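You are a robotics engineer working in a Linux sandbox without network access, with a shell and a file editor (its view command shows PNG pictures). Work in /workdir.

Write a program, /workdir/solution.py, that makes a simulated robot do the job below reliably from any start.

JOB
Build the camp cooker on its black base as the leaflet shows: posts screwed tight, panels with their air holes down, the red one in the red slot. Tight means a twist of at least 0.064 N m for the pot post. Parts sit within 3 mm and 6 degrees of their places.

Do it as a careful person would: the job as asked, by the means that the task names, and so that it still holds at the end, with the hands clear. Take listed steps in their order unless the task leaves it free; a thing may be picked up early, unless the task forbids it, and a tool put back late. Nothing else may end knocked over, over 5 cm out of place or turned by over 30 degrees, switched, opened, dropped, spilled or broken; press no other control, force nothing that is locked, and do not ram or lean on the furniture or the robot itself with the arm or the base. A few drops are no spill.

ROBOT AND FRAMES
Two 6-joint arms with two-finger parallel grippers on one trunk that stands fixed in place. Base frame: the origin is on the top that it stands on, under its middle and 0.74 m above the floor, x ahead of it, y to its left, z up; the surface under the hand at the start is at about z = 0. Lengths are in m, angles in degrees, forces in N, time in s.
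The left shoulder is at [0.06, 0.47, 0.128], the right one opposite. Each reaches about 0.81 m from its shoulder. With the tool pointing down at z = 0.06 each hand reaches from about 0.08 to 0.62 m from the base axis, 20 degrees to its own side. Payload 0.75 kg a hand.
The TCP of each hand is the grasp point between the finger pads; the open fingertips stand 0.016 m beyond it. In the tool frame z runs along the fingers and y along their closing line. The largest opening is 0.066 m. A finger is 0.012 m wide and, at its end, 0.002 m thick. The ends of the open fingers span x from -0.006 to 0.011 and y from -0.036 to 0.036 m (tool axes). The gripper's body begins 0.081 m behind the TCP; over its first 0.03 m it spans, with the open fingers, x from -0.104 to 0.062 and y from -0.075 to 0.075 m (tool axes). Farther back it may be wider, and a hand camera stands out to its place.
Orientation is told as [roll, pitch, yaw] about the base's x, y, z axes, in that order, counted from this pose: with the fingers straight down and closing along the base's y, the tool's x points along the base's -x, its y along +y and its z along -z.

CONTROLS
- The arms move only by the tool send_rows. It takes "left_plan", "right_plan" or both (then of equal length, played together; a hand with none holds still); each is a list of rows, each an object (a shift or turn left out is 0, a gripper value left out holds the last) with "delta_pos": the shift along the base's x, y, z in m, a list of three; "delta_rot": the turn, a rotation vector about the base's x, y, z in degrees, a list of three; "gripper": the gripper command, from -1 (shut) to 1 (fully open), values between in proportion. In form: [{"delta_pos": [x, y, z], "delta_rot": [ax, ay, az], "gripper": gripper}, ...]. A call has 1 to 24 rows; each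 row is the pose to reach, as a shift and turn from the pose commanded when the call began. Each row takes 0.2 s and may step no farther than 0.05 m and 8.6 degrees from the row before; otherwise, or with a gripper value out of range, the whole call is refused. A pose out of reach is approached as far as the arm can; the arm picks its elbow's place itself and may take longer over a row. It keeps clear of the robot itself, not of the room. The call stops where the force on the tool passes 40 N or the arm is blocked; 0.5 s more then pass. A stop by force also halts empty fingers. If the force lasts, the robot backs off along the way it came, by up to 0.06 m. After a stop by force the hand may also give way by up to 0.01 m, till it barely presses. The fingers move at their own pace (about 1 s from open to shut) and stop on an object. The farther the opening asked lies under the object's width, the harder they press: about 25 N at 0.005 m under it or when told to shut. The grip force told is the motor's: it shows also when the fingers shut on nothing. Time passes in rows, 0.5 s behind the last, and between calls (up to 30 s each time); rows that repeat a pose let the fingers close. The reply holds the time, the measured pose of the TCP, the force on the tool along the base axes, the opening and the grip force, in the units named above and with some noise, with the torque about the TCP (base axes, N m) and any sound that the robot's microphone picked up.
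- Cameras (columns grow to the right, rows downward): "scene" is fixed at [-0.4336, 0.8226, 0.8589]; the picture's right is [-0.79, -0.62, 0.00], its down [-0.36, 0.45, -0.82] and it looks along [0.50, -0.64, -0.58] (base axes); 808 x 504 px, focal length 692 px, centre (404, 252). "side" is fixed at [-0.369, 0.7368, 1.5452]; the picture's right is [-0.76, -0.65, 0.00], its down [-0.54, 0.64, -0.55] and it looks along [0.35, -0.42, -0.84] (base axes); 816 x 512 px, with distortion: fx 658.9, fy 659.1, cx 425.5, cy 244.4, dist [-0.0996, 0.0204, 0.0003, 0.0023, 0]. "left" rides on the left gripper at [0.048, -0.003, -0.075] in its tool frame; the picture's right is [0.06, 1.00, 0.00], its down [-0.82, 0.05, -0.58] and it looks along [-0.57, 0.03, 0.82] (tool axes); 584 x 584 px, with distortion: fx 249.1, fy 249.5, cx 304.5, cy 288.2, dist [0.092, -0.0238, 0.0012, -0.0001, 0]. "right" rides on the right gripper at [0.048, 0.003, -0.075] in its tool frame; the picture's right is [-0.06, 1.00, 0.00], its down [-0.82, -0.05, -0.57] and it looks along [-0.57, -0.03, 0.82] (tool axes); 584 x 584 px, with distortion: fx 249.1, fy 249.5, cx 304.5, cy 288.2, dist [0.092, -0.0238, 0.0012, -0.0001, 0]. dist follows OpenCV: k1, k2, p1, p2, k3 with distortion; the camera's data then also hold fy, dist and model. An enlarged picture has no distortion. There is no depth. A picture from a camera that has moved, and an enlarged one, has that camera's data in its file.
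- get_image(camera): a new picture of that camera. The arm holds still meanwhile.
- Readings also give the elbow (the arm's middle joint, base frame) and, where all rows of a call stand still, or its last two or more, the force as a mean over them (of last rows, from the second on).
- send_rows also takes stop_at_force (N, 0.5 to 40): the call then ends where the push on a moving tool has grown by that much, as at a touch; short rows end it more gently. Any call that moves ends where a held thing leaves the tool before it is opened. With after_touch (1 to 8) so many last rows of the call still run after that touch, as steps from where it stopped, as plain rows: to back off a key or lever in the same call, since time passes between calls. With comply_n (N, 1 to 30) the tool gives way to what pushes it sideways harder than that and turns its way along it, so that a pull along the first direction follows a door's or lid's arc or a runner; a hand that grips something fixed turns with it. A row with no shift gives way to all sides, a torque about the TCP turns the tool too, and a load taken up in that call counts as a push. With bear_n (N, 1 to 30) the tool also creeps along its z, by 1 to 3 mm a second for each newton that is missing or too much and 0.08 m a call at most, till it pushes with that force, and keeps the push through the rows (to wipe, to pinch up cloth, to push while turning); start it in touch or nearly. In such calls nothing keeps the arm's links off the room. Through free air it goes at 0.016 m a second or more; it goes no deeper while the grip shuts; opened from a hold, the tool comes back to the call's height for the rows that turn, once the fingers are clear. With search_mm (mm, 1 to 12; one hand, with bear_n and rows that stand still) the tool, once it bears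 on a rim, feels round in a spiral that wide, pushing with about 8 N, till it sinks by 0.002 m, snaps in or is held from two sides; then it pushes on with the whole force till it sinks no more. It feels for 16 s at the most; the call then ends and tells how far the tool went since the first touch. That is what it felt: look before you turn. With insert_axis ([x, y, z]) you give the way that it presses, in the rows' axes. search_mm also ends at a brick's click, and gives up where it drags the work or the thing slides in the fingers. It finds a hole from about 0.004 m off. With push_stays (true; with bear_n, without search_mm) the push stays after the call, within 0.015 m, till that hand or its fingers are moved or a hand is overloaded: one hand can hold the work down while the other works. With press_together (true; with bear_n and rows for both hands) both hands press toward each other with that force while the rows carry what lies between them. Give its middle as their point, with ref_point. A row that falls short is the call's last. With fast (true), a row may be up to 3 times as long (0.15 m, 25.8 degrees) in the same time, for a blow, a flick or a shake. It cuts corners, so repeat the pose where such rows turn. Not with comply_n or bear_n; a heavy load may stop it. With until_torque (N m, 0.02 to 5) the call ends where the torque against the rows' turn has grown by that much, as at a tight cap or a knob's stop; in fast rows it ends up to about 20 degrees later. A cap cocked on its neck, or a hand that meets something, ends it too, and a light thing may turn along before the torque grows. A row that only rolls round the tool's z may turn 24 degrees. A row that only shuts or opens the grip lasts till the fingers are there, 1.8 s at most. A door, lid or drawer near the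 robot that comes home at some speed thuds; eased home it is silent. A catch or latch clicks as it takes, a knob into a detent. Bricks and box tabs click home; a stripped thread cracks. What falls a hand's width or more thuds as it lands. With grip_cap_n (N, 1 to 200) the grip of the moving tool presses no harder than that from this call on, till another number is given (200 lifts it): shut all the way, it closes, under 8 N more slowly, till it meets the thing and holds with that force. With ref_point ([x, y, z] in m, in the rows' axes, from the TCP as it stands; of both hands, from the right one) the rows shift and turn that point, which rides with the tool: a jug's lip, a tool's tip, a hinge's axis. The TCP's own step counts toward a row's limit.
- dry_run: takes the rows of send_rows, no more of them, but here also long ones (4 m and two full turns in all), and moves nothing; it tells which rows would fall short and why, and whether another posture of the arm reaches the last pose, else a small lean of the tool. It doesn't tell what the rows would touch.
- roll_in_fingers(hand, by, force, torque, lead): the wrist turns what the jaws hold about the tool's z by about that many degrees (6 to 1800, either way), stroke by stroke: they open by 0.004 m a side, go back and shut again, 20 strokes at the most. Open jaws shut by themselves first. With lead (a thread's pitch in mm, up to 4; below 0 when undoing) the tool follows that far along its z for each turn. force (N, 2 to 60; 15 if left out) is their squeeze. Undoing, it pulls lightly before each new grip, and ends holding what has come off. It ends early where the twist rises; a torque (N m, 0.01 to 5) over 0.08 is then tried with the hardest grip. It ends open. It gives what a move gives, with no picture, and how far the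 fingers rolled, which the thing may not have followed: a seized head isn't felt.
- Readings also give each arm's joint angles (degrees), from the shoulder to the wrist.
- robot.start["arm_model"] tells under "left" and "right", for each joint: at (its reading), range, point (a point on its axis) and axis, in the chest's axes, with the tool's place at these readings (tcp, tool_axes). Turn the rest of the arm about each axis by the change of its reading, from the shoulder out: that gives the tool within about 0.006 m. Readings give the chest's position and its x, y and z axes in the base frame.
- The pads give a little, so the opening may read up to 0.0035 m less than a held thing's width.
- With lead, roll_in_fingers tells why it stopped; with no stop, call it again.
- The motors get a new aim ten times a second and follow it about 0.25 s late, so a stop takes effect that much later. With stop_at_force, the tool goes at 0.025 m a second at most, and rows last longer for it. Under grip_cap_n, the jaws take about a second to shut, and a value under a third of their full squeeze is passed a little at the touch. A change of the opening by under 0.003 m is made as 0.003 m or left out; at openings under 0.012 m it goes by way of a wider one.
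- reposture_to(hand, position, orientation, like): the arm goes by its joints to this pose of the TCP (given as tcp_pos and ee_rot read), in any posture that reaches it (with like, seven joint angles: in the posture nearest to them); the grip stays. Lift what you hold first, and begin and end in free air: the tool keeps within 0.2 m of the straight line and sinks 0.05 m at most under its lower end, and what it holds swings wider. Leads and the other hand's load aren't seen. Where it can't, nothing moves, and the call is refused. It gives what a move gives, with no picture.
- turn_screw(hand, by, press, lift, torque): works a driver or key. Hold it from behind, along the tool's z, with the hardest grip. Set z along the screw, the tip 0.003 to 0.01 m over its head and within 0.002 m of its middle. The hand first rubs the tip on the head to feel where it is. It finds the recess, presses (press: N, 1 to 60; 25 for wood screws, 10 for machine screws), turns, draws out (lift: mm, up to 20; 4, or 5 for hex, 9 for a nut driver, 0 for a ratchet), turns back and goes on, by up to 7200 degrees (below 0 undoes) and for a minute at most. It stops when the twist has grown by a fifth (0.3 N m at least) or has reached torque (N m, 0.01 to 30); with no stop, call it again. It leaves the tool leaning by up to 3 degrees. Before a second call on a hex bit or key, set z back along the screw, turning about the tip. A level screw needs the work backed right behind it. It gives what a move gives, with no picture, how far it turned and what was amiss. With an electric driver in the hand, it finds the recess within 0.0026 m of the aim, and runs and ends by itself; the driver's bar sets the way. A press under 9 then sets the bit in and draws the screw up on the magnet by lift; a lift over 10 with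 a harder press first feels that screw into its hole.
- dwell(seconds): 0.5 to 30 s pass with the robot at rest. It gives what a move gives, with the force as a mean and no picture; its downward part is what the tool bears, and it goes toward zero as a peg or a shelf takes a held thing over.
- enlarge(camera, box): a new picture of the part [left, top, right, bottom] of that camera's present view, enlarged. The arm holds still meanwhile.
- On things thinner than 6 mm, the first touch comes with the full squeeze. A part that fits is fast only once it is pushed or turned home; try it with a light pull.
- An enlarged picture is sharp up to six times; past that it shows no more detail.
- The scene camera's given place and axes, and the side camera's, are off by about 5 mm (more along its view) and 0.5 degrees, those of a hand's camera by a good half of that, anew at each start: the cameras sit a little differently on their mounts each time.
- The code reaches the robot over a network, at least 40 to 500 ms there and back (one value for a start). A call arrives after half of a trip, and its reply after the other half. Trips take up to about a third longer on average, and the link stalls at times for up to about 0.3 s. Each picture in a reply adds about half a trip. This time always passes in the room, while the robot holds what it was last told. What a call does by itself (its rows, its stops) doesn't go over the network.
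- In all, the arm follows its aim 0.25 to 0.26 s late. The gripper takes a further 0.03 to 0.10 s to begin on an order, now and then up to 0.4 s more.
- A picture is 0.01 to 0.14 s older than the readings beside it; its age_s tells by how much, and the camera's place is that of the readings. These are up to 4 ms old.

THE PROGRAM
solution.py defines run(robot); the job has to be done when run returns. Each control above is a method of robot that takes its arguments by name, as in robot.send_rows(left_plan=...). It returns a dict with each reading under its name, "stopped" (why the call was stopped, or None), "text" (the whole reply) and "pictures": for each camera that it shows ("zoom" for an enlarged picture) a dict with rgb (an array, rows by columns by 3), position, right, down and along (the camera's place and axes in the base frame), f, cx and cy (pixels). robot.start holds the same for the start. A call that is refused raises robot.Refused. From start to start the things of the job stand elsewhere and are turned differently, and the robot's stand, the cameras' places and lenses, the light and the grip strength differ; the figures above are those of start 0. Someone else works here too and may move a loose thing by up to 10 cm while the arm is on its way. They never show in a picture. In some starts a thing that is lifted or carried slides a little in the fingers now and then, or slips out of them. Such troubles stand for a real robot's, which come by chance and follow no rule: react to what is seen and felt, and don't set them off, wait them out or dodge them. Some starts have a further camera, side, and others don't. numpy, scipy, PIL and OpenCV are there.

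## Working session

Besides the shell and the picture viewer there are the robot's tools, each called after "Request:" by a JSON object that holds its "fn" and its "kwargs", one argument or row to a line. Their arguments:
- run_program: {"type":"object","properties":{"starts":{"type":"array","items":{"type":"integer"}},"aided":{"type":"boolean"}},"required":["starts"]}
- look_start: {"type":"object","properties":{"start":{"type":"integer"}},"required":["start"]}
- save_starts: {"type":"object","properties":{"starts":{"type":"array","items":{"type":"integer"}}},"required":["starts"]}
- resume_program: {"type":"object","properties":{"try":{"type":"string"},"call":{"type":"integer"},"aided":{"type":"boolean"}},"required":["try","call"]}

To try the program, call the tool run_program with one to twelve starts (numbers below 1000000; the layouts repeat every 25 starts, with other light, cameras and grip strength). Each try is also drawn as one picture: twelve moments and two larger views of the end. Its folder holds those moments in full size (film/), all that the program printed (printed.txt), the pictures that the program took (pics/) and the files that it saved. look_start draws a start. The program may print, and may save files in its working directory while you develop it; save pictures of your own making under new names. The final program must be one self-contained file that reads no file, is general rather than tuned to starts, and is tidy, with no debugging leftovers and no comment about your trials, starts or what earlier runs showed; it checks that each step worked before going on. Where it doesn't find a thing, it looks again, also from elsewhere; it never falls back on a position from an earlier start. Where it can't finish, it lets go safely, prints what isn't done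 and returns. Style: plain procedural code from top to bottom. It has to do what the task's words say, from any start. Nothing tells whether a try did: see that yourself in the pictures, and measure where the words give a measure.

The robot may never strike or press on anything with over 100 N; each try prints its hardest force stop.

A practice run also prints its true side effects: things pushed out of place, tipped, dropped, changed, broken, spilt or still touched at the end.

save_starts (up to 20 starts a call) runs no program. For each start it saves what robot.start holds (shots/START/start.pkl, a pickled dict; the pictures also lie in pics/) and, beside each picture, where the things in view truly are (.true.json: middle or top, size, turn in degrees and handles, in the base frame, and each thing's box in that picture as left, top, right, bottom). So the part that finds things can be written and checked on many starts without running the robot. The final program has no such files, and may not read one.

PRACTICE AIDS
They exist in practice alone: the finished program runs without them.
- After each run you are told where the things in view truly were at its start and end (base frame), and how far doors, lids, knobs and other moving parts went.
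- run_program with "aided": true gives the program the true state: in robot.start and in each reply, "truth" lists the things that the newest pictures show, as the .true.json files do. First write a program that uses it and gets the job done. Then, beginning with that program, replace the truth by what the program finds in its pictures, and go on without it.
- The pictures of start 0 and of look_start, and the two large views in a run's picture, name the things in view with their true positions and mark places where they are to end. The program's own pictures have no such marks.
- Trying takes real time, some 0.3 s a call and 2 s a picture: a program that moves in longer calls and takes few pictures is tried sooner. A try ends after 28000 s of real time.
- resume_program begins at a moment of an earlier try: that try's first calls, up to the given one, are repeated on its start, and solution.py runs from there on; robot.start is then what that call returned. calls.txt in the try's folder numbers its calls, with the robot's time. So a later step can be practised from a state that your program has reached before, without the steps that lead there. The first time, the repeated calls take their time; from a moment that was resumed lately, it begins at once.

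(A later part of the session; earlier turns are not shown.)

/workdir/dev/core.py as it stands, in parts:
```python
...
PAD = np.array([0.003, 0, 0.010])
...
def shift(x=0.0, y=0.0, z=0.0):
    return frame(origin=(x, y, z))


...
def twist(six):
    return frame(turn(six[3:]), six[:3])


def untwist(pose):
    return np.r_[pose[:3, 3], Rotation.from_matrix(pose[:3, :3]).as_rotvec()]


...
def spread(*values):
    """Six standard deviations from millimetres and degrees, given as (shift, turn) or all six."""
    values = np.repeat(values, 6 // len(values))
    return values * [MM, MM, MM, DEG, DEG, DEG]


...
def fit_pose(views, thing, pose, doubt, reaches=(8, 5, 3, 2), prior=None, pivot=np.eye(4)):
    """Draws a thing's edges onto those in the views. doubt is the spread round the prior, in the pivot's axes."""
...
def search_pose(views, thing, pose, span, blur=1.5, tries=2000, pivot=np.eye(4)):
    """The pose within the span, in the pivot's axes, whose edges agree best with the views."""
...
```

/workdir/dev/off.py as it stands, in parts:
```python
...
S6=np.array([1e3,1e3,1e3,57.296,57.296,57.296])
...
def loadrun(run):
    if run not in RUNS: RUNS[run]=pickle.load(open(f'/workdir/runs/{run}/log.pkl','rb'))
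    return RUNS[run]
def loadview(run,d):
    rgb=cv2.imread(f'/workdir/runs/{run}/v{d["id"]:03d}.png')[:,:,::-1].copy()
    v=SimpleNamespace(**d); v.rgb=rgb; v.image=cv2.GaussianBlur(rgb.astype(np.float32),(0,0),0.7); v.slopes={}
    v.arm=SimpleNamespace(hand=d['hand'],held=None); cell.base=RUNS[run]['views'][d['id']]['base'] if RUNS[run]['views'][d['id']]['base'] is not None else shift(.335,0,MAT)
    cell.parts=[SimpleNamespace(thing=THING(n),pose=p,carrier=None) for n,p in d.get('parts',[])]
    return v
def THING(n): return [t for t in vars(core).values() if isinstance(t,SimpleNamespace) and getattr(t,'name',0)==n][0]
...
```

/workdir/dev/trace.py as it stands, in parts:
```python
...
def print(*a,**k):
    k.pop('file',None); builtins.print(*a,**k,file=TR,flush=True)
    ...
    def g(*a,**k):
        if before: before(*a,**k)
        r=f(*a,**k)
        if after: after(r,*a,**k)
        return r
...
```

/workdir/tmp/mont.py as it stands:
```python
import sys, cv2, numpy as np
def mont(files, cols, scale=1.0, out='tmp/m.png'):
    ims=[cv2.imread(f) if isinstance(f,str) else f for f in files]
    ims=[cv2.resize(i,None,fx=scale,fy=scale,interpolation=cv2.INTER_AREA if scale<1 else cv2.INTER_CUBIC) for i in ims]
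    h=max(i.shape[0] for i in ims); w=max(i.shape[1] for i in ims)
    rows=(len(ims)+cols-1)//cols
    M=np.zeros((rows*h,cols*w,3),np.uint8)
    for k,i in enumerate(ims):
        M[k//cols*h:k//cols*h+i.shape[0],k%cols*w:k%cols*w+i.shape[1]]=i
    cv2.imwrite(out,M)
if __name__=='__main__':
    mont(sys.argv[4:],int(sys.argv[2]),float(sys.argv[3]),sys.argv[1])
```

```bash
cd /workdir && cat src/40_cal.py; cat tmp/potchk.py; cat tmp/seg.sh; cat tmp/ends.py; cat tmp/steps.py
```

```text
# ---------------------------------------------------------------- calibration


def recalibrate(arm):
    """Fits the arm's unknowns to its sightings of the base and of its own fingers; the first arm also places the base."""
    def base_at(x):
        return cell.base @ shift(*x[24:26]) @ spin(x[26]) if len(x) > 24 else cell.base

    def errors(x):
        mount, base = true_mount(arm, x[:24]), base_at(x)
        parts = [x[:24] / arm.doubt, untwist(inv(arm.mount_seen.pose) @ arm.mount @ inv(mount)) @ arm.mount_seen.weight]
        for seen in arm.sightings:
            camera = true_tool(arm, seen.joints, x[:24], seen.torques) @ mount
            miss = untwist(inv(seen.base) @ inv(camera) @ base) @ seen.weight
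            parts.append(miss / (1 + miss @ miss / 60) ** 0.25 if len(arm.sightings) > 4 else miss)
        return np.concatenate(parts)
    x = np.r_[arm.unknowns, np.zeros(3 if arm.sightings and not cell.anchored else 0)]
    for _ in range(15):
        values, slopes = jacobian(errors, x)
        step = np.linalg.lstsq(slopes, values, rcond=None)[0]
        x = x - step
        if np.abs(step).max() < 1e-4:
            break
    arm.unknowns, cell.base = x[:24], base_at(x)


def weight_of(fit, floor):
    return np.linalg.cholesky(inv(fit.covariance + np.diag(floor ** 2)))


def sight_fingers(arm):
    """The best fit of the hand's own fingers, seen at two openings, in the tool's frame."""
    views, results = [], []
    for width in (0.03, WIDEST):
        set_opening(arm, width)
        set_opening(arm, width)
        view = look(arm, apply(true_tool(arm), [(0, y, z) for y in (-0.04, 0.04) for z in (-0.015, 0.03)]))
        view.camera = arm.mount
        views.append((view, shape("finger", [moved(shift(y=side * width / 2), FINGERS[side].edges) for side in (1, -1)])))
    for (first, outline), blur in itertools.product(views, (2.5, 1.5)):
        pose, total = search_pose([first], outline, np.eye(4), spread(10, 7, 14, 0, 0, 0), blur, 5000), 0
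        for view, fingers in views:
            fit = fit_pose([view], fingers, pose, spread(3, 0.25), prior=np.eye(4))
            pose, total = fit.pose, total + fit.share
        results.append((total, fit))
    return max(results, key=lambda result: result[0])[1]


def calibrate_mount(arm):
    """Finds how the camera sits on the hand; where the fingers show badly it tries against another background."""
    side = np.sign(arm.shoulder[1])
    for x, y in ((0.25, 0.2), (0.38, 0.2), (0.3, 0.36)):
        fit = sight_fingers(arm)
        if fit.share > 0.75:
            arm.mount_seen = SimpleNamespace(pose=fit.pose, weight=weight_of(fit, spread(0.15, 0.02)))
            return recalibrate(arm)
        travel(arm, hand_pose((x, y * side, 0.22), -side * 30 * DEG))
    raise Trouble("the %s camera does not show its fingers" % arm.hand)


def top_view(view, centre, z, half, step=MM):
    """The picture as it would look from straight above on the plane at height z; rows run along x."""
    offsets = np.arange(-half, half + step / 2, step)
    x, y = np.meshgrid(centre[0] + offsets, centre[1] + offsets, indexing="ij")
    points = np.stack([x, y, np.full_like(x, z)], -1)
    return sample(view.image, pixels(view, apply(inv(view.camera), points))), points


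def find_base(view):
    """The base anywhere under the camera, as this view's uncalibrated place has it; None if it is not there."""
    image, points = top_view(view, view.tool[:2, 3], MAT + 0.02, 0.3)
    ridges = cv2.morphologyEx(image.max(2), cv2.MORPH_TOPHAT, np.ones((7, 7), np.uint8))
    ridges = cv2.GaussianBlur(ridges / (ridges + 25), (0, 0), 1.5)
    candidates = []
    for angle in np.arange(-30, 30, 3) * DEG:
        pattern = np.zeros((201, 201), np.float32)
        marks = np.round(apply(spin(angle), BASE.edges[:, :3]) / MM).astype(int) + 100
        pattern[marks[:, 0], marks[:, 1]] = 1
        match = cv2.matchTemplate(ridges, cv2.GaussianBlur(pattern, (0, 0), 2.5), cv2.TM_CCOEFF)
        _, merit, _, (column, row) = cv2.minMaxLoc(match)
        candidates.append((merit, angle, row + 100, column + 100))
    _, angle, row, column = max(candidates)
    pose = shift(*points[row, column, :2], MAT) @ spin(angle)
    pose = search_pose([view], BASE, pose, spread(8, 8, 16, 8, 8, 4), tries=6000)
    slot = line((-SLOT_RADIUS, -0.03, 0.02), (-SLOT_RADIUS, 0.03, 0.02), 20)[:, :3]
    reds = [redness(view, apply(pose @ spin(k * 60 * DEG), slot)) for k in range(6)]
    pose = pose @ spin(np.argmax(reds) * 60 * DEG)
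    fit = fit_pose([view], BASE, pose, spread(10, 4), reaches=(4, 3, 2, 2))
    return fit if fit.share > 0.6 and fit.count > 150 and max(reds) > 0.25 else None


def note_sighting(view, fit):
    arm = view.arm
    arm.sightings.append(SimpleNamespace(joints=view.joints, torques=weight_torques(arm, view.joints),
                                         base=inv(view.camera) @ fit.pose, weight=weight_of(fit, spread(0.12, 0.04))))
    recalibrate(arm)
    place_view(view)


def base_outline():
    return apply(cell.base, circle(0.092, 0.02, 12)[:, :3])


def viewpoint(target, heading, distance, lean=0.0, bank=0.0):
    """A hand pose from which the target shows in the middle of the picture's free half."""
    pose = hand_pose((0, 0, 0), heading, lean, bank)
    return shift(*(target - apply(pose, CAMERA + [-0.1 * distance, 0, distance]))) @ pose


def within_reach(arm, pose, pivot, elbow=32):
    """The pose, swung about the pivot toward the shoulder or away from it as little as the arm needs."""
    axis = np.cross([0, 0, 1], unit((pivot - arm.shoulder) * [1, 1, 0]))
    for angle in sorted(range(-50, 51, 2), key=abs):
        swung = shift(*pivot) @ frame(turn(axis * angle * DEG)) @ shift(*-pivot) @ pose
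        if posture(arm, swung, elbow) is not None:
            return swung
    raise Trouble("the %s hand cannot reach %s" % (arm.hand, pivot.round(3)))


def locate_base(arm):
    """Looks for the base from above, and sets the world frame by it if that is not yet done."""
    side = np.sign(arm.shoulder[1])
    first = np.array([0.33, 0.0, MAT]) if cell.base is None else cell.base[:3, 3]
    for offset in ((0, 0), (0.03, 0.08 * side), (-0.06, 0), (0.06, 0), (0, -0.08 * side), (0, 0.18 * side)):
        target = first + np.r_[offset, 0]
        travel(arm, within_reach(arm, viewpoint(target, bearing(target - arm.shoulder), 0.32), target))
        view = look(arm)
        fit = find_base(view)
        if fit is not None:
            if cell.base is None:
                middle = apply(fit.pose, [0, 0, 0.02])
                cell.base = shift(middle[0], middle[1], MAT) @ spin(bearing(fit.pose[:3, 0]))
            return note_sighting(view, fit)
    raise Trouble("the base was not found")


def calibrate_arm(arm):
    """Sights the base from several postures to learn where the hand really is."""
    if cell.anchored:
        arm.doubt[:6] = spread(15, 15, 4, 0.8, 0.8, 1.5)
    calibrate_mount(arm)
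    locate_base(arm)
    side = np.sign(arm.shoulder[1])
    for heading, distance, lean, bank in ((0, 0.2, 10, 0), (60, 0.22, 0, 10), (120, 0.24, 0, 15), (30, 0.32, 40, 0),
                                          (-30, 0.3, 40, 0), (-60, 0.22, 5, -10), (-120, 0.24, 0, -15)):
        centre = apply(cell.base, [0, 0, 0.02])
        pose = viewpoint(centre, bearing(centre - arm.shoulder) + side * heading * DEG, distance, lean * DEG, side * bank * DEG)
        travel(arm, within_reach(arm, pose, centre))
        view = look(arm, base_outline(), margin=25 if len(arm.sightings) < 4 else 8)
        guess = search_pose([view], BASE, cell.base, spread(14, 14, 10, 3, 3, 3) / len(arm.sightings) ** 0.5, blur=2, tries=4000)
        fit = fit_pose([view], BASE, guess, spread(10, 4), reaches=(5, 3, 2, 2))
        if fit.share > 0.6:
            note_sighting(view, fit)
    if len(arm.sightings) < 5:
        raise Trouble("the %s camera saw too little of the base" % arm.hand)
    cell.anchored = True


import sys,glob; sys.path.insert(0,'/workdir/dev')
from off import *
def test(run,f,n=4):
    v=loadview(run,f['views'][0]); core.look=lambda *a,**k: v
    pose=[p.pose for p in cell.parts if p.thing.name=='pot'][0]
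    out=[]; _fp=core.fit_pose; sh=[]
    def fp(*a,**k):
        r=_fp(*a,**k); sh.append(r.share); return r
    core.fit_pose=fp
    for k in range(n):
        sh.clear(); P=sight_standing(None,POT,pose,0,[])
        out.append('None' if P is None else f'{max(sh):.2f}/{len(sh)} yaw {bearing(P[:3,0])/DEG:.1f} {apply(inv(cell.base)@P,[0,0,0.07])[:2]*1e3}')
    core.fit_pose=_fp
    print(run,f['n'],f"{f['share']:.2f} yaw {bearing(f['pose'][:3,0])/DEG:.1f}",out)
d=loadrun('035_start149'); test('035_start149',d['fits'][1],8)
for p in sorted(glob.glob('/workdir/runs/034_start*/log.pkl')):
    run=p.split('/')[-2]; F=[f for f in loadrun(run)['fits'] if f['thing']=='pot' and len(f['views'])==1 and f['pose'][2,3]>0.08 and np.allclose(f['doubt'],loose_doubt(POT))]
    if F: test(run,F[-1],3)
    RUNS.clear()
#!/bin/bash
# seg.sh RUN "step name" lines [skip]
n=$(grep -n "^== $2" runs/$1/trace.txt | head -1 | cut -d: -f1); sed -n "$n,\$p" runs/$1/trace.txt | grep -v "^  File\|^    [a-z^~]" | tail -n +${4:-1} | head -$3 | cut -c1-165
import sys,re,glob; sys.path.insert(0,'/workdir/dev')
from off import *
N={'priming pan':'pan','red can stove':'stove','copper filler cover':'cover','pot ring':'ring','blue brew pot':'pot','blue brew lid':'lid'}
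for f in sorted(glob.glob(f'/workdir/runs/{sys.argv[1]}_start*/trace.txt')):
    run=f.split('/')[-2]; d=loadrun(run); t=open(f,errors='ignore').read(); out=[]
    V=list(d['views'].values()); last=V[-1]
    # base centre from the mean of all things fixed to it
    for name,n in N.items():
        m=re.search(r'\n== '+n+r' c(\d+).*?checkpoint \d+ at call (\d+)',t,re.S)
        if not m: continue
        c=int(m.group(2)); v=[v for v in V if v['call']>c][:1]
        if not v: continue
        v=v[0]; P=[p for k,p in v['parts'] if k==n][0]; me=apply(inv(v['base'])@P,[0,0,THING(n).top])[:2]*1e3
        w=[w for w in V if w['call']<=c and w['truth'] and any(x['name']==name for x in w['truth']) and any(x['name']=='cooker base' for x in w['truth'])][-1]
        T=w['truth']; b=[x for x in T if x['name']=='cooker base'][0]; x=[x for x in T if x['name']==name][0]
        tr=(np.array(x['centre'])-b['centre'])[:2]*1e3
        if n=='pot': tr-=14.5*np.array([np.cos(x['yaw']*DEG),np.sin(x['yaw']*DEG)])
        rel=re.findall(r'off_seat beside (\S+)[^\n]*\n release',m.group(0))
        out.append(f'{n} {"/".join(rel)} me({me[0]:.1f},{me[1]:.1f}) tr({tr[0]:.0f},{tr[1]:.0f})')
    print(run[-3:],' | '.join(out))
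import sys,re,glob
for f in sorted(glob.glob(f'/workdir/runs/{sys.argv[1]}_start*/trace.txt')):
    t=open(f,errors='ignore').read(); out=[]
    for b in t.split('\n== ')[1:]:
        name=b.split('\n')[0]; nm=re.sub(r' c\d+ t\d+','',name).replace(' degrees','').replace('tightening the post at ','T').replace('post at ','P').replace('tall panel at ','W').replace('standing the panels upright','chk').replace('the last look at the panels','last').replace(' panel','')
        a=b.count('\n take '); p=b.count('\n put '); w=b.count(' plan_wedge'); g=len(re.findall(r'grip +c\d+ t\d+ 0 ->',b)); o=len(re.findall(r'\n   creep',b))
        tries=sum(len(re.findall(r'off_seat[^\n]*\n(?= release|   creep)',x.split('\n release')[0]+'\n release')) for x in b.split('\n put ')[1:])
        out.append(f'{nm}:{a}/{tries}/{g-p}' if a else f'{nm}:{g}')
    print(f.split('/')[-2][-8:],' '.join(out))
```

```bash
cd /workdir/tmp && cat sub.py; cat > heldchk.py <<'Q'
import sys,glob,os; sys.path.insert(0,'/workdir/dev')
from off import *
def new_held(view,thing,part_pose,play):
    pose, pivot = view.tool @ part_pose, inv(part_pose) @ shift(*PAD)
    best = fit_pose([view], thing, pose, play, (5, 4, 3, 2), pivot=pivot); n=0
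    margin, good = (0.025, 0.96)
    for k, scales in enumerate(([3, 2, 3, 1, 2, 1], [5, 2, 9, 2, 8, 2], [9, 2, 16, 2, 10, 2])):
        if best.share < good - 0.05 * k:
            n+=1
            guess = search_pose([view], thing, pose, play * scales, 1.5, 5000 * 2 ** k, pivot)
            fit = fit_pose([view], thing, guess, play * scales, (4, 3, 2), pose, pivot)
            best = fit if fit.share > max(0.65 + 0.05 * k, best.share + margin) else best
    slip = untwist(shift(*-PAD) @ inv(view.tool) @ best.pose @ pivot)
    if best.share>0.5: part_pose = shift(*PAD) @ twist(slip*[1,0,1,0,1,0]) @ inv(pivot)
    return part_pose,best.share,slip*S6,n
run=sys.argv[1]; d=loadrun(run); last=None; pp=None; seen=set()
F=[f for f in d['fits'] if f['thing'].endswith('panel') and len(f['views'])==1 and f['views'][0]['opening']<0.004]
prev=None
for f in F:
    vid=f['views'][0]['id']
    if vid in seen: continue
    seen.add(vid); v=loadview(run,f['views'][0]); th=THING(f['thing'])
    old0=inv(v.tool)@f['pose0']
    fresh=abs(old0[1,3])<1e-6 and abs(abs(old0[1,1])-1)<1e-9
    if fresh or pp is None: pp=old0; print('--',th.name,v.hand)
    G=[g for g in F if g['views'][0]['id']==vid]; ob=max(G,key=lambda g:g['share'])
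    pp,sh,slip,n=new_held(v,th,pp,spread(1,0.2,1,0.15,2,0.25))
    O=inv(v.tool)@ob['pose']
    print(f'v{vid} old {ob["share"]:.2f}/{len(G)} foot',O[:3,3]*1e3,f' new {sh:.2f}/{n+1} foot',pp[:3,3]*1e3,'slip',slip)
Q
python3 heldchk.py 039_start205 | head -90
```

```text
def sub(f,a,b):
    f='/workdir/'+f; t=open(f).read(); assert t.count(a)==1,(f,a,t.count(a)); open(f,'w').write(t.replace(a,b))
def between(f,a,b,new):
    f='/workdir/'+f; t=open(f).read(); i=t.index(a); j=t.index(b,i) if b else len(t); open(f,'w').write(t[:i]+new+t[j:])
-- tall panel left
v130 old 0.94/2 foot [28.84  0.19 83.19]  new 0.95/2 foot [28.84  0.   83.19] slip [ 0.21  0.11  0.07 -0.01 -0.47 -0.09]
v132 old 0.89/3 foot [28.93  0.14 83.22]  new 0.89/3 foot [28.93  0.   83.22] slip [ 0.01  0.08  0.06 -0.02  0.06  0.02]
v133 old 0.96/3 foot [30.59  2.04 81.93]  new 0.82/4 foot [30.4   0.   82.15] slip [ 0.23 -0.14 -0.62 -0.04  0.97  0.08]
v135 old 0.79/4 foot [30.63  3.31 82.01]  new 0.91/3 foot [30.28  0.   82.41] slip [-0.07  0.08  0.24 -0.01 -0.04 -0.03]
v136 old 0.87/4 foot [30.71  4.18 81.89]  new 0.90/3 foot [30.78  0.   81.94] slip [ 0.13  0.06 -0.33 -0.07  0.29  0.08]
v138 old 0.78/4 foot [33.24  5.22 79.15]  new 0.90/3 foot [30.72  0.   81.83] slip [-0.01  0.05 -0.14  0.02 -0.04 -0.03]
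v139 old 0.90/3 foot [33.85  4.52 80.43]  new 0.95/3 foot [33.94  0.   80.5 ] slip [-0.07  0.04  0.03 -0.71  2.65  0.35]
v141 old 0.83/4 foot [36.81  5.5  76.93]  new 0.89/3 foot [32.93  0.   81.33] slip [-0.32  0.09  0.53  0.   -0.56 -0.04]
v142 old 0.88/4 foot [35.71  4.4  79.46]  new 0.92/3 foot [35.71  0.   79.58] slip [ 0.28  0.06 -0.65  0.35  2.03 -0.35]
v144 old 0.88/3 foot [35.74  4.21 79.52]  new 0.92/3 foot [35.81  0.   79.58] slip [ 0.02  0.06  0.04  0.29  0.06 -0.31]
v145 old 0.88/4 foot [36.7   3.68 78.67]  new 0.86/4 foot [36.68  0.   78.76] slip [-0.09  0.09 -0.36  0.51  0.79 -0.74]
```

```bash
cd /workdir && cat dev/fits.py; tmp/seg.sh 039_start205 "tall panel at -60" 110
```

```text
from off import *
# usage: fits.py run cols scale fitnumbers...
run=sys.argv[1]; d=loadrun(run); ims=[]
for n in sys.argv[4:]:
    if n[0]=='v': ims.append(cv2.imread(f'/workdir/runs/{run}/v{int(n[1:]):03d}.png')); continue
    f=[f for f in d['fits'] if f['n']==int(n)][0]; v=loadview(run,f['views'][0]); img=overlay(v,THING(f['thing']),f['pose'])
    cv2.putText(img,f"{n} {f['thing']} {f['share']:.2f}",(5,20),0,0.7,(255,255,0),2); ims.append(img)
sheet([cv2.resize(i,(584,584)) for i in ims],int(sys.argv[2]),float(sys.argv[3]))
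== tall panel at -60 degrees c385 t741
 take tall panel c385 t741 left cost 4.3 at [402.4 202.8 9.0] grip [0.0 0.0 77.0] lean 20
   grip   c387 t748 22 -> 21.8 0.1N
      fit223 c389 v[129] tall panel share 0.96 n 76 at [402.91 196.43   9.2 ] tilt 6.5 d [ 0.47 -6.4   0.2  -6.45 -0.12 -0.73]
   creep  c390 t755 off [0.1 -2.7 2.0 0.1 0.2 -0.1] z 98.4 F [-0.1 -0.4 1.7]
   settle c392 t757 off [0.1 -0.7 0.5 -0.0 -0.1 -0.3] z 96.8 F [1.9 -1.8 -0.6]
   grip   c393 t759 0 -> 1.0 33.0N
   creep  c394 t761 off [-1.7 0.8 -2.8 0.3 0.5 0.1] z 124.0 F [-0.5 -0.4 -1.9]
      fit224 c395 v[130] tall panel share 0.94 n 83 at [401.16 201.12  35.93] tilt 0.0 d [ 0.46  0.19 -0.14  0.04 -0.47  0.12]
      fit225 c395 v[130] tall panel share 0.92 n 81 at [399.04 200.93  36.88] tilt 0.9 d [-1.67  0.    0.81 -0.05  0.44  0.12]
 put c395 t761 [-39.0 -67.5 10.0]
      fit226 c397 v[131] base share 0.89 n 154 at [336.93  -3.52   8.78] tilt 0.1 d [ 0.21  0.08 -0.11 -0.14 -0.03  0.1 ]
      fit227 c398 v[132] tall panel share 0.89 n 78 at [300.16 -71.36  51.73] tilt 0.5 d [-0.09 -0.01 -0.06  0.03  0.05 -0.11]
      fit228 c398 v[132] tall panel share 0.89 n 78 at [300.17 -71.36  51.73] tilt 0.5 d [-0.08 -0.01 -0.06  0.03  0.05 -0.11]
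      fit229 c398 v[132] tall panel share 0.89 n 78 at [300.16 -71.38  51.71] tilt 0.5 d [-0.09 -0.02 -0.09  0.03  0.05 -0.12]
   creep  c399 t771 off [-1.0 0.6 -1.8 0.0 0.1 0.3] z 122.1 F [1.4 -0.8 1.7]
   settle c401 t773 off [-0.5 0.7 -0.5 0.1 -0.0 -0.4] z 123.4 F [-0.8 4.4 -1.5]
   creep  c402 t775 off [1.8 -1.7 4.9 -0.4 -0.3 0.0] z 116.8 F [-0.4 0.2 0.4]
   off_seat beside 3.1 above 9.9 tilt 0.5
   creep  c403 t776 off [1.1 -3.2 11.1 -0.9 -0.8 -0.1] z 116.0 F [-2.3 5.6 8.0]
   off_seat beside 4.8 above 9.1 tilt 1.2
      fit230 c404 v[133] tall panel share 0.82 n 66 at [298.27 -74.42  28.58] tilt 0.3 d [-1.5   0.96  0.49  0.67  0.74 -0.07]
      fit231 c404 v[133] tall panel share 0.81 n 65 at [298.14 -74.33  28.66] tilt 0.2 d [-1.63  1.05  0.57  0.71  0.8  -0.06]
      fit232 c404 v[133] tall panel share 0.96 n 74 at [299.01 -72.72  28.7 ] tilt 1.0 d [-0.76  2.66  0.61  1.8   0.19 -0.09]
   off_seat beside 2.4 above 9.9 tilt 1.0
   creep  c405 t779 off [0.6 -2.0 0.2 -0.3 -0.0 0.2] z 126.4 F [1.7 -6.0 0.0]
      fit233 c406 v[134] base share 0.84 n 158 at [337.13  -3.61   8.84] tilt 0.1 d [ 0.22 -0.15 -0.25 -0.08 -0.05  0.01]
      fit234 c407 v[135] tall panel share 0.72 n 61 at [298.42 -72.9   38.71] tilt 0.4 d [ 0.07  0.14 -0.13 -0.01  0.07  0.13]
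      fit235 c407 v[135] tall panel share 0.73 n 62 at [298.9  -72.26  38.67] tilt 0.2 d [ 0.55  0.78 -0.17  0.41 -0.22 -0.1 ]
      fit236 c407 v[135] tall panel share 0.74 n 67 at [297.95 -73.79  38.69] tilt 1.0 d [-0.4  -0.75 -0.15 -0.61  0.4   0.2 ]
      fit237 c407 v[135] tall panel share 0.79 n 66 at [298.97 -71.94  38.7 ] tilt 0.4 d [ 0.62  1.1  -0.13  0.62 -0.3   0.15]
   creep  c408 t782 off [1.0 -0.4 0.2 0.2 0.1 0.2] z 123.6 F [1.7 -6.5 0.3]
   settle c408 t782 off [0.9 -0.2 0.2 0.2 0.1 0.2] z 123.6 F [1.7 -6.5 0.3]
   creep  c409 t784 off [1.0 -0.2 7.9 -0.9 -0.2 0.1] z 119.3 F [1.0 -3.9 3.2]
   off_seat beside 1.8 above 12.9 tilt 0.9
      fit238 c410 v[136] tall panel share 0.83 n 63 at [298.9  -72.04  31.41] tilt 0.6 d [ 0.16  0.48  0.05  0.33 -0.12 -0.1 ]
      fit239 c410 v[136] tall panel share 0.84 n 64 at [298.92 -72.05  31.4 ] tilt 0.6 d [ 0.18  0.47  0.04  0.33 -0.13 -0.1 ]
      fit240 c410 v[136] tall panel share 0.86 n 66 at [298.99 -71.83  31.42] tilt 0.6 d [ 0.26  0.69  0.05  0.47 -0.19 -0.06]
      fit241 c410 v[136] tall panel share 0.87 n 67 at [299.08 -71.71  31.41] tilt 0.5 d [ 0.34  0.81  0.05  0.56 -0.24 -0.02]
   off_seat beside 1.4 above 12.6 tilt 0.6
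   creep  c411 t786 off [-0.8 -0.5 -0.3 -0.3 0.1 -0.3] z 126.1 F [-1.0 3.6 -0.9]
      fit242 c412 v[137] base share 0.85 n 150 at [337.34  -3.82   8.84] tilt 0.2 d [ 0.45  0.13 -0.45 -0.14 -0.05  0.02]
      fit243 c413 v[138] tall panel share 0.71 n 60 at [296.8  -72.66  38.91] tilt 0.8 d [-0.31 -0.52  0.07 -0.37  0.2   0.06]
      fit244 c413 v[138] tall panel share 0.74 n 62 at [296.77 -72.73  38.92] tilt 0.8 d [-0.34 -0.58  0.09 -0.41  0.22  0.07]
      fit245 c413 v[138] tall panel share 0.78 n 68 at [294.89 -69.35  40.42] tilt 1.4 d [-2.22  2.79  1.58  1.45  0.8  -0.16]
      fit246 c413 v[138] tall panel share 0.77 n 67 at [294.93 -69.3   40.41] tilt 1.4 d [-2.18  2.84  1.57  1.49  0.78 -0.12]
   creep  c414 t789 off [1.4 -1.5 1.7 0.1 -0.1 0.2] z 123.6 F [1.4 -5.7 0.4]
   settle c415 t790 off [0.9 0.3 -0.1 -0.1 -0.2 0.0] z 121.7 F [1.4 -5.7 0.6]
   creep  c416 t792 off [1.9 -1.4 8.7 -0.9 -0.6 0.1] z 118.5 F [0.3 -0.1 8.1]
   off_seat beside 4.2 above 13.6 tilt 1.1
      fit247 c417 v[139] tall panel share 0.70 n 56 at [300.14 -75.02  32.4 ] tilt 1.2 d [-0.65 -0.45 -0.04 -0.26  0.34  0.14]
      fit248 c417 v[139] tall panel share 0.89 n 72 at [300.34 -75.14  31.11] tilt 0.9 d [-0.45 -0.57 -1.34  0.28  1.2   0.12]
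      fit249 c417 v[139] tall panel share 0.90 n 73 at [300.34 -75.23  31.09] tilt 1.0 d [-0.44 -0.66 -1.36  0.22  1.22  0.1 ]
   off_seat beside 4.6 above 12.3 tilt 0.9
   creep  c418 t794 off [-0.1 -0.0 0.1 -0.1 0.2 0.2] z 126.3 F [-0.9 0.7 -2.1]
      fit250 c419 v[140] base share 0.85 n 152 at [337.34  -3.99   8.88] tilt 0.1 d [ 0.42  0.02 -0.39 -0.08 -0.06  0.04]
      fit251 c420 v[141] tall panel share 0.76 n 67 at [298.27 -71.27  39.22] tilt 0.5 d [ 0.5   0.94  0.15  0.5  -0.35 -0.2 ]
      fit252 c420 v[141] tall panel share 0.78 n 69 at [294.68 -69.37  40.99] tilt 1.7 d [-3.09  2.84  1.92  1.21  1.17 -0.32]
      fit253 c420 v[141] tall panel share 0.83 n 73 at [294.78 -69.29  41.02] tilt 1.5 d [-2.99  2.93  1.96  1.14  0.87 -0.26]
      fit254 c420 v[141] tall panel share 0.80 n 70 at [294.75 -69.24  41.01] tilt 1.7 d [-3.02  2.97  1.95  1.29  1.1  -0.25]
   creep  c421 t797 off [-0.8 -1.1 0.6 0.2 0.2 -0.1] z 122.0 F [0.9 -5.6 0.5]
   settle c422 t798 off [0.2 -0.3 0.2 -0.3 -0.2 -0.0] z 121.5 F [0.0 -4.9 -0.5]
   creep  c423 t800 off [0.5 -1.8 3.8 -0.6 -0.2 -0.1] z 113.1 F [0.5 -1.7 1.0]
   off_seat beside 2.2 above 8.7 tilt 0.7
   creep  c424 t802 off [1.6 -2.5 5.0 -1.1 -0.5 -0.1] z 107.3 F [0.2 -1.1 4.6]
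   off_seat beside 4.1 above 3.0 tilt 1.2
   creep  c425 t804 off [2.1 -2.7 7.6 -1.2 -0.5 -0.0] z 106.9 F [1.7 0.8 5.4]
      fit255 c426 v[142] tall panel share 0.61 n 46 at [299.9  -75.04  21.16] tilt 1.5 d [-1.37 -0.34 -0.37 -0.34  0.78  0.26]
      fit256 c426 v[142] tall panel share 0.86 n 66 at [302.59 -76.5   19.83] tilt 1.6 d [ 1.32 -1.8  -1.7  -0.41  0.46  0.32]
      fit257 c426 v[142] tall panel share 0.88 n 65 at [302.44 -76.82  19.82] tilt 1.8 d [ 1.17 -2.12 -1.71 -0.63  0.58  0.23]
      fit258 c426 v[142] tall panel share 0.88 n 65 at [302.43 -76.88  19.82] tilt 1.8 d [ 1.16 -2.18 -1.71 -0.67  0.59  0.2 ]
   off_seat beside 6.8 above 0.9 tilt 1.6
   creep  c427 t806 off [-1.3 -2.0 -2.6 -0.3 0.0 -0.1] z 111.5 F [-0.7 -0.1 -2.0]
      fit259 c428 v[143] base share 0.82 n 142 at [337.32  -3.79   9.  ] tilt 0.2 d [ 0.27 -0.01 -0.3  -0.16 -0.06 -0.02]
      fit260 c429 v[144] tall panel share 0.88 n 65 at [297.06 -73.46  24.43] tilt 0.7 d [-0.24 -0.49 -0.07 -0.32  0.2  -0.02]
      fit261 c429 v[144] tall panel share 0.88 n 65 at [297.08 -73.47  24.42] tilt 0.7 d [-0.22 -0.5  -0.08 -0.32  0.19 -0.01]
      fit262 c429 v[144] tall panel share 0.87 n 65 at [297.03 -73.57  24.42] tilt 0.8 d [-0.28 -0.61 -0.09 -0.39  0.23 -0.07]
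   creep  c430 t808 off [-1.8 -1.7 1.5 -0.4 0.2 -0.2] z 112.8 F [-0.4 -2.8 -0.7]
   settle c432 t811 off [-1.9 -1.0 0.4 -0.3 0.2 0.1] z 111.7 F [-2.0 1.5 -2.0]
   off_seat beside 1.3 above 5.4 tilt 0.3
   creep  c433 t812 off [-0.4 -2.0 5.9 -0.5 -0.2 -0.0] z 110.2 F [0.0 -1.6 0.8]
   off_seat beside 1.9 above 3.9 tilt 0.5
   creep  c434 t814 off [0.2 -3.0 6.0 -1.0 -0.6 -0.2] z 106.4 F [-0.7 -4.1 5.2]
      fit263 c435 v[145] tall panel share 0.85 n 63 at [298.73 -74.69  19.46] tilt 0.9 d [-1.15  0.2   0.32  0.1   0.85  0.12]
      fit264 c435 v[145] tall panel share 0.84 n 63 at [298.65 -74.63  19.5 ] tilt 0.9 d [-1.23  0.25  0.36  0.12  0.87  0.15]
      fit265 c435 v[145] tall panel share 0.86 n 64 at [298.56 -74.66  19.52] tilt 0.9 d [-1.32  0.23  0.39  0.09  0.92  0.1 ]
      fit266 c435 v[145] tall panel share 0.88 n 65 at [298.56 -74.69  19.52] tilt 1.0 d [-1.32  0.2   0.38  0.07  0.92  0.09]
   off_seat beside 3.5 above 0.5 tilt 1.0
 release c435 t814
   creep  c436 t816 off [0.5 0.1 0.8 0.0 -0.1 0.1] z 108.1 F [-1.9 0.7 -1.6]
   grip   c437 t818 14 -> 13.9 0.1N
   creep  c438 t820 off [7.2 4.7 -0.9 0.8 -0.4 0.3] z 137.3 F [-0.5 0.3 -1.7]
      fit267 c439 v[146] base share 0.50 n 72 at [336.7   -4.27   9.58] tilt 0.1 d [ 0.09  0.25 -0.08  0.04  0.03  0.04]
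      fit268 c439 v[146] base share 0.51 n 74 at [337.05  -3.82   9.15] tilt 0.1 d [ 0.23 -0.3  -0.19 -0.09 -0.05 -0.07]
      fit269 c440 v[147] tall panel share 0.26 n 19 at [297.23 -70.73  18.84] tilt 0.0 d [-0.74  0.4  -0.16  0.01  0.04  0.39]
      fit270 c440 v[147] tall panel share 0.25 n 18 at [297.24 -70.72  18.84] tilt 0.0 d [-0.73  0.41 -0.16  0.02  0.04  0.39]
      fit271 c440 v[147] tall panel share 0.13 n 9 at [295.7  -69.67  19.  ] tilt 1.4 d [-2.27  1.46 -0.01  1.23 -0.73 -0.14]
      fit272 c443 v[148] base share 0.54 n 52 at [337.31   0.37   9.2 ] tilt 0.0 d [-0.39  0.5  -0.31  0.02 -0.01 -0.78]
      fit273 c443 v[148] base share 0.52 n 50 at [337.29   0.36   9.11] tilt 0.0 d [-0.29  0.36 -0.28  0.02 -0.01 -0.8 ]
      fit274 c444 v[147, 149] tall panel share 0.28 n 46 at [325.6  -67.03  27.81] tilt 15.3 d [ 0.23 -0.44 -0.45 -0.48 -0.02 -0.37]
      fit275 c444 v[147, 149] tall panel share 0.39 n 56 at [296.45 -45.68  19.95] tilt 12.5 d [-0.17  0.37  1.08  0.42 -0.15  0.36]
      fit276 c444 v[147, 149] tall panel share 0.23 n 37 at [295.2  -64.71  15.  ] tilt 8.6 d [ 1.49  2.34 -0.04  1.62 -0.87 -0.3 ]
the tall panel does not show in its seat
 RECOVER tall panel c444 t828 Lost('the tall panel does not show in its seat') open 13.9
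   grip   c445 t832 30 -> 29.9 0.1N
      fit277 c449 v[150] tall panel share 0.63 n 56 at [298.78 -70.44  19.17] tilt 13.9 d [  0.81   0.69   0.17 -12.03   7.    -0.05]
      fit278 c449 v[150] tall panel share 0.49 n 44 at [293.4  -83.87  19.37] tilt 23.3 d [ -4.57 -12.74   0.36 -20.13  11.74  -0.06]
      fit279 c449 v[150] tall panel share 0.62 n 55 at [299.44 -68.69  19.2 ] tilt 12.6 d [  1.47   2.45   0.19 -10.88   6.33  -0.05]
      fit280 c452 v[150, 151] tall panel share 0.35 n 60 at [307.69 -68.13  28.34] tilt 9.4 d [ 0.03 -0.5   1.95 -0.41 -0.22 -0.52]
      fit281 c452 v[150, 151] tall panel share 0.40 n 67 at [314.3  -65.    14.88] tilt 7.8 d [0.19 0.3  1.07 0.11 0.13 0.21]
```

```bash
cd /workdir && python3 dev/fits.py 039_start205 3 1.0 227 230 232 234 237 266
```

```text
(no output)
```

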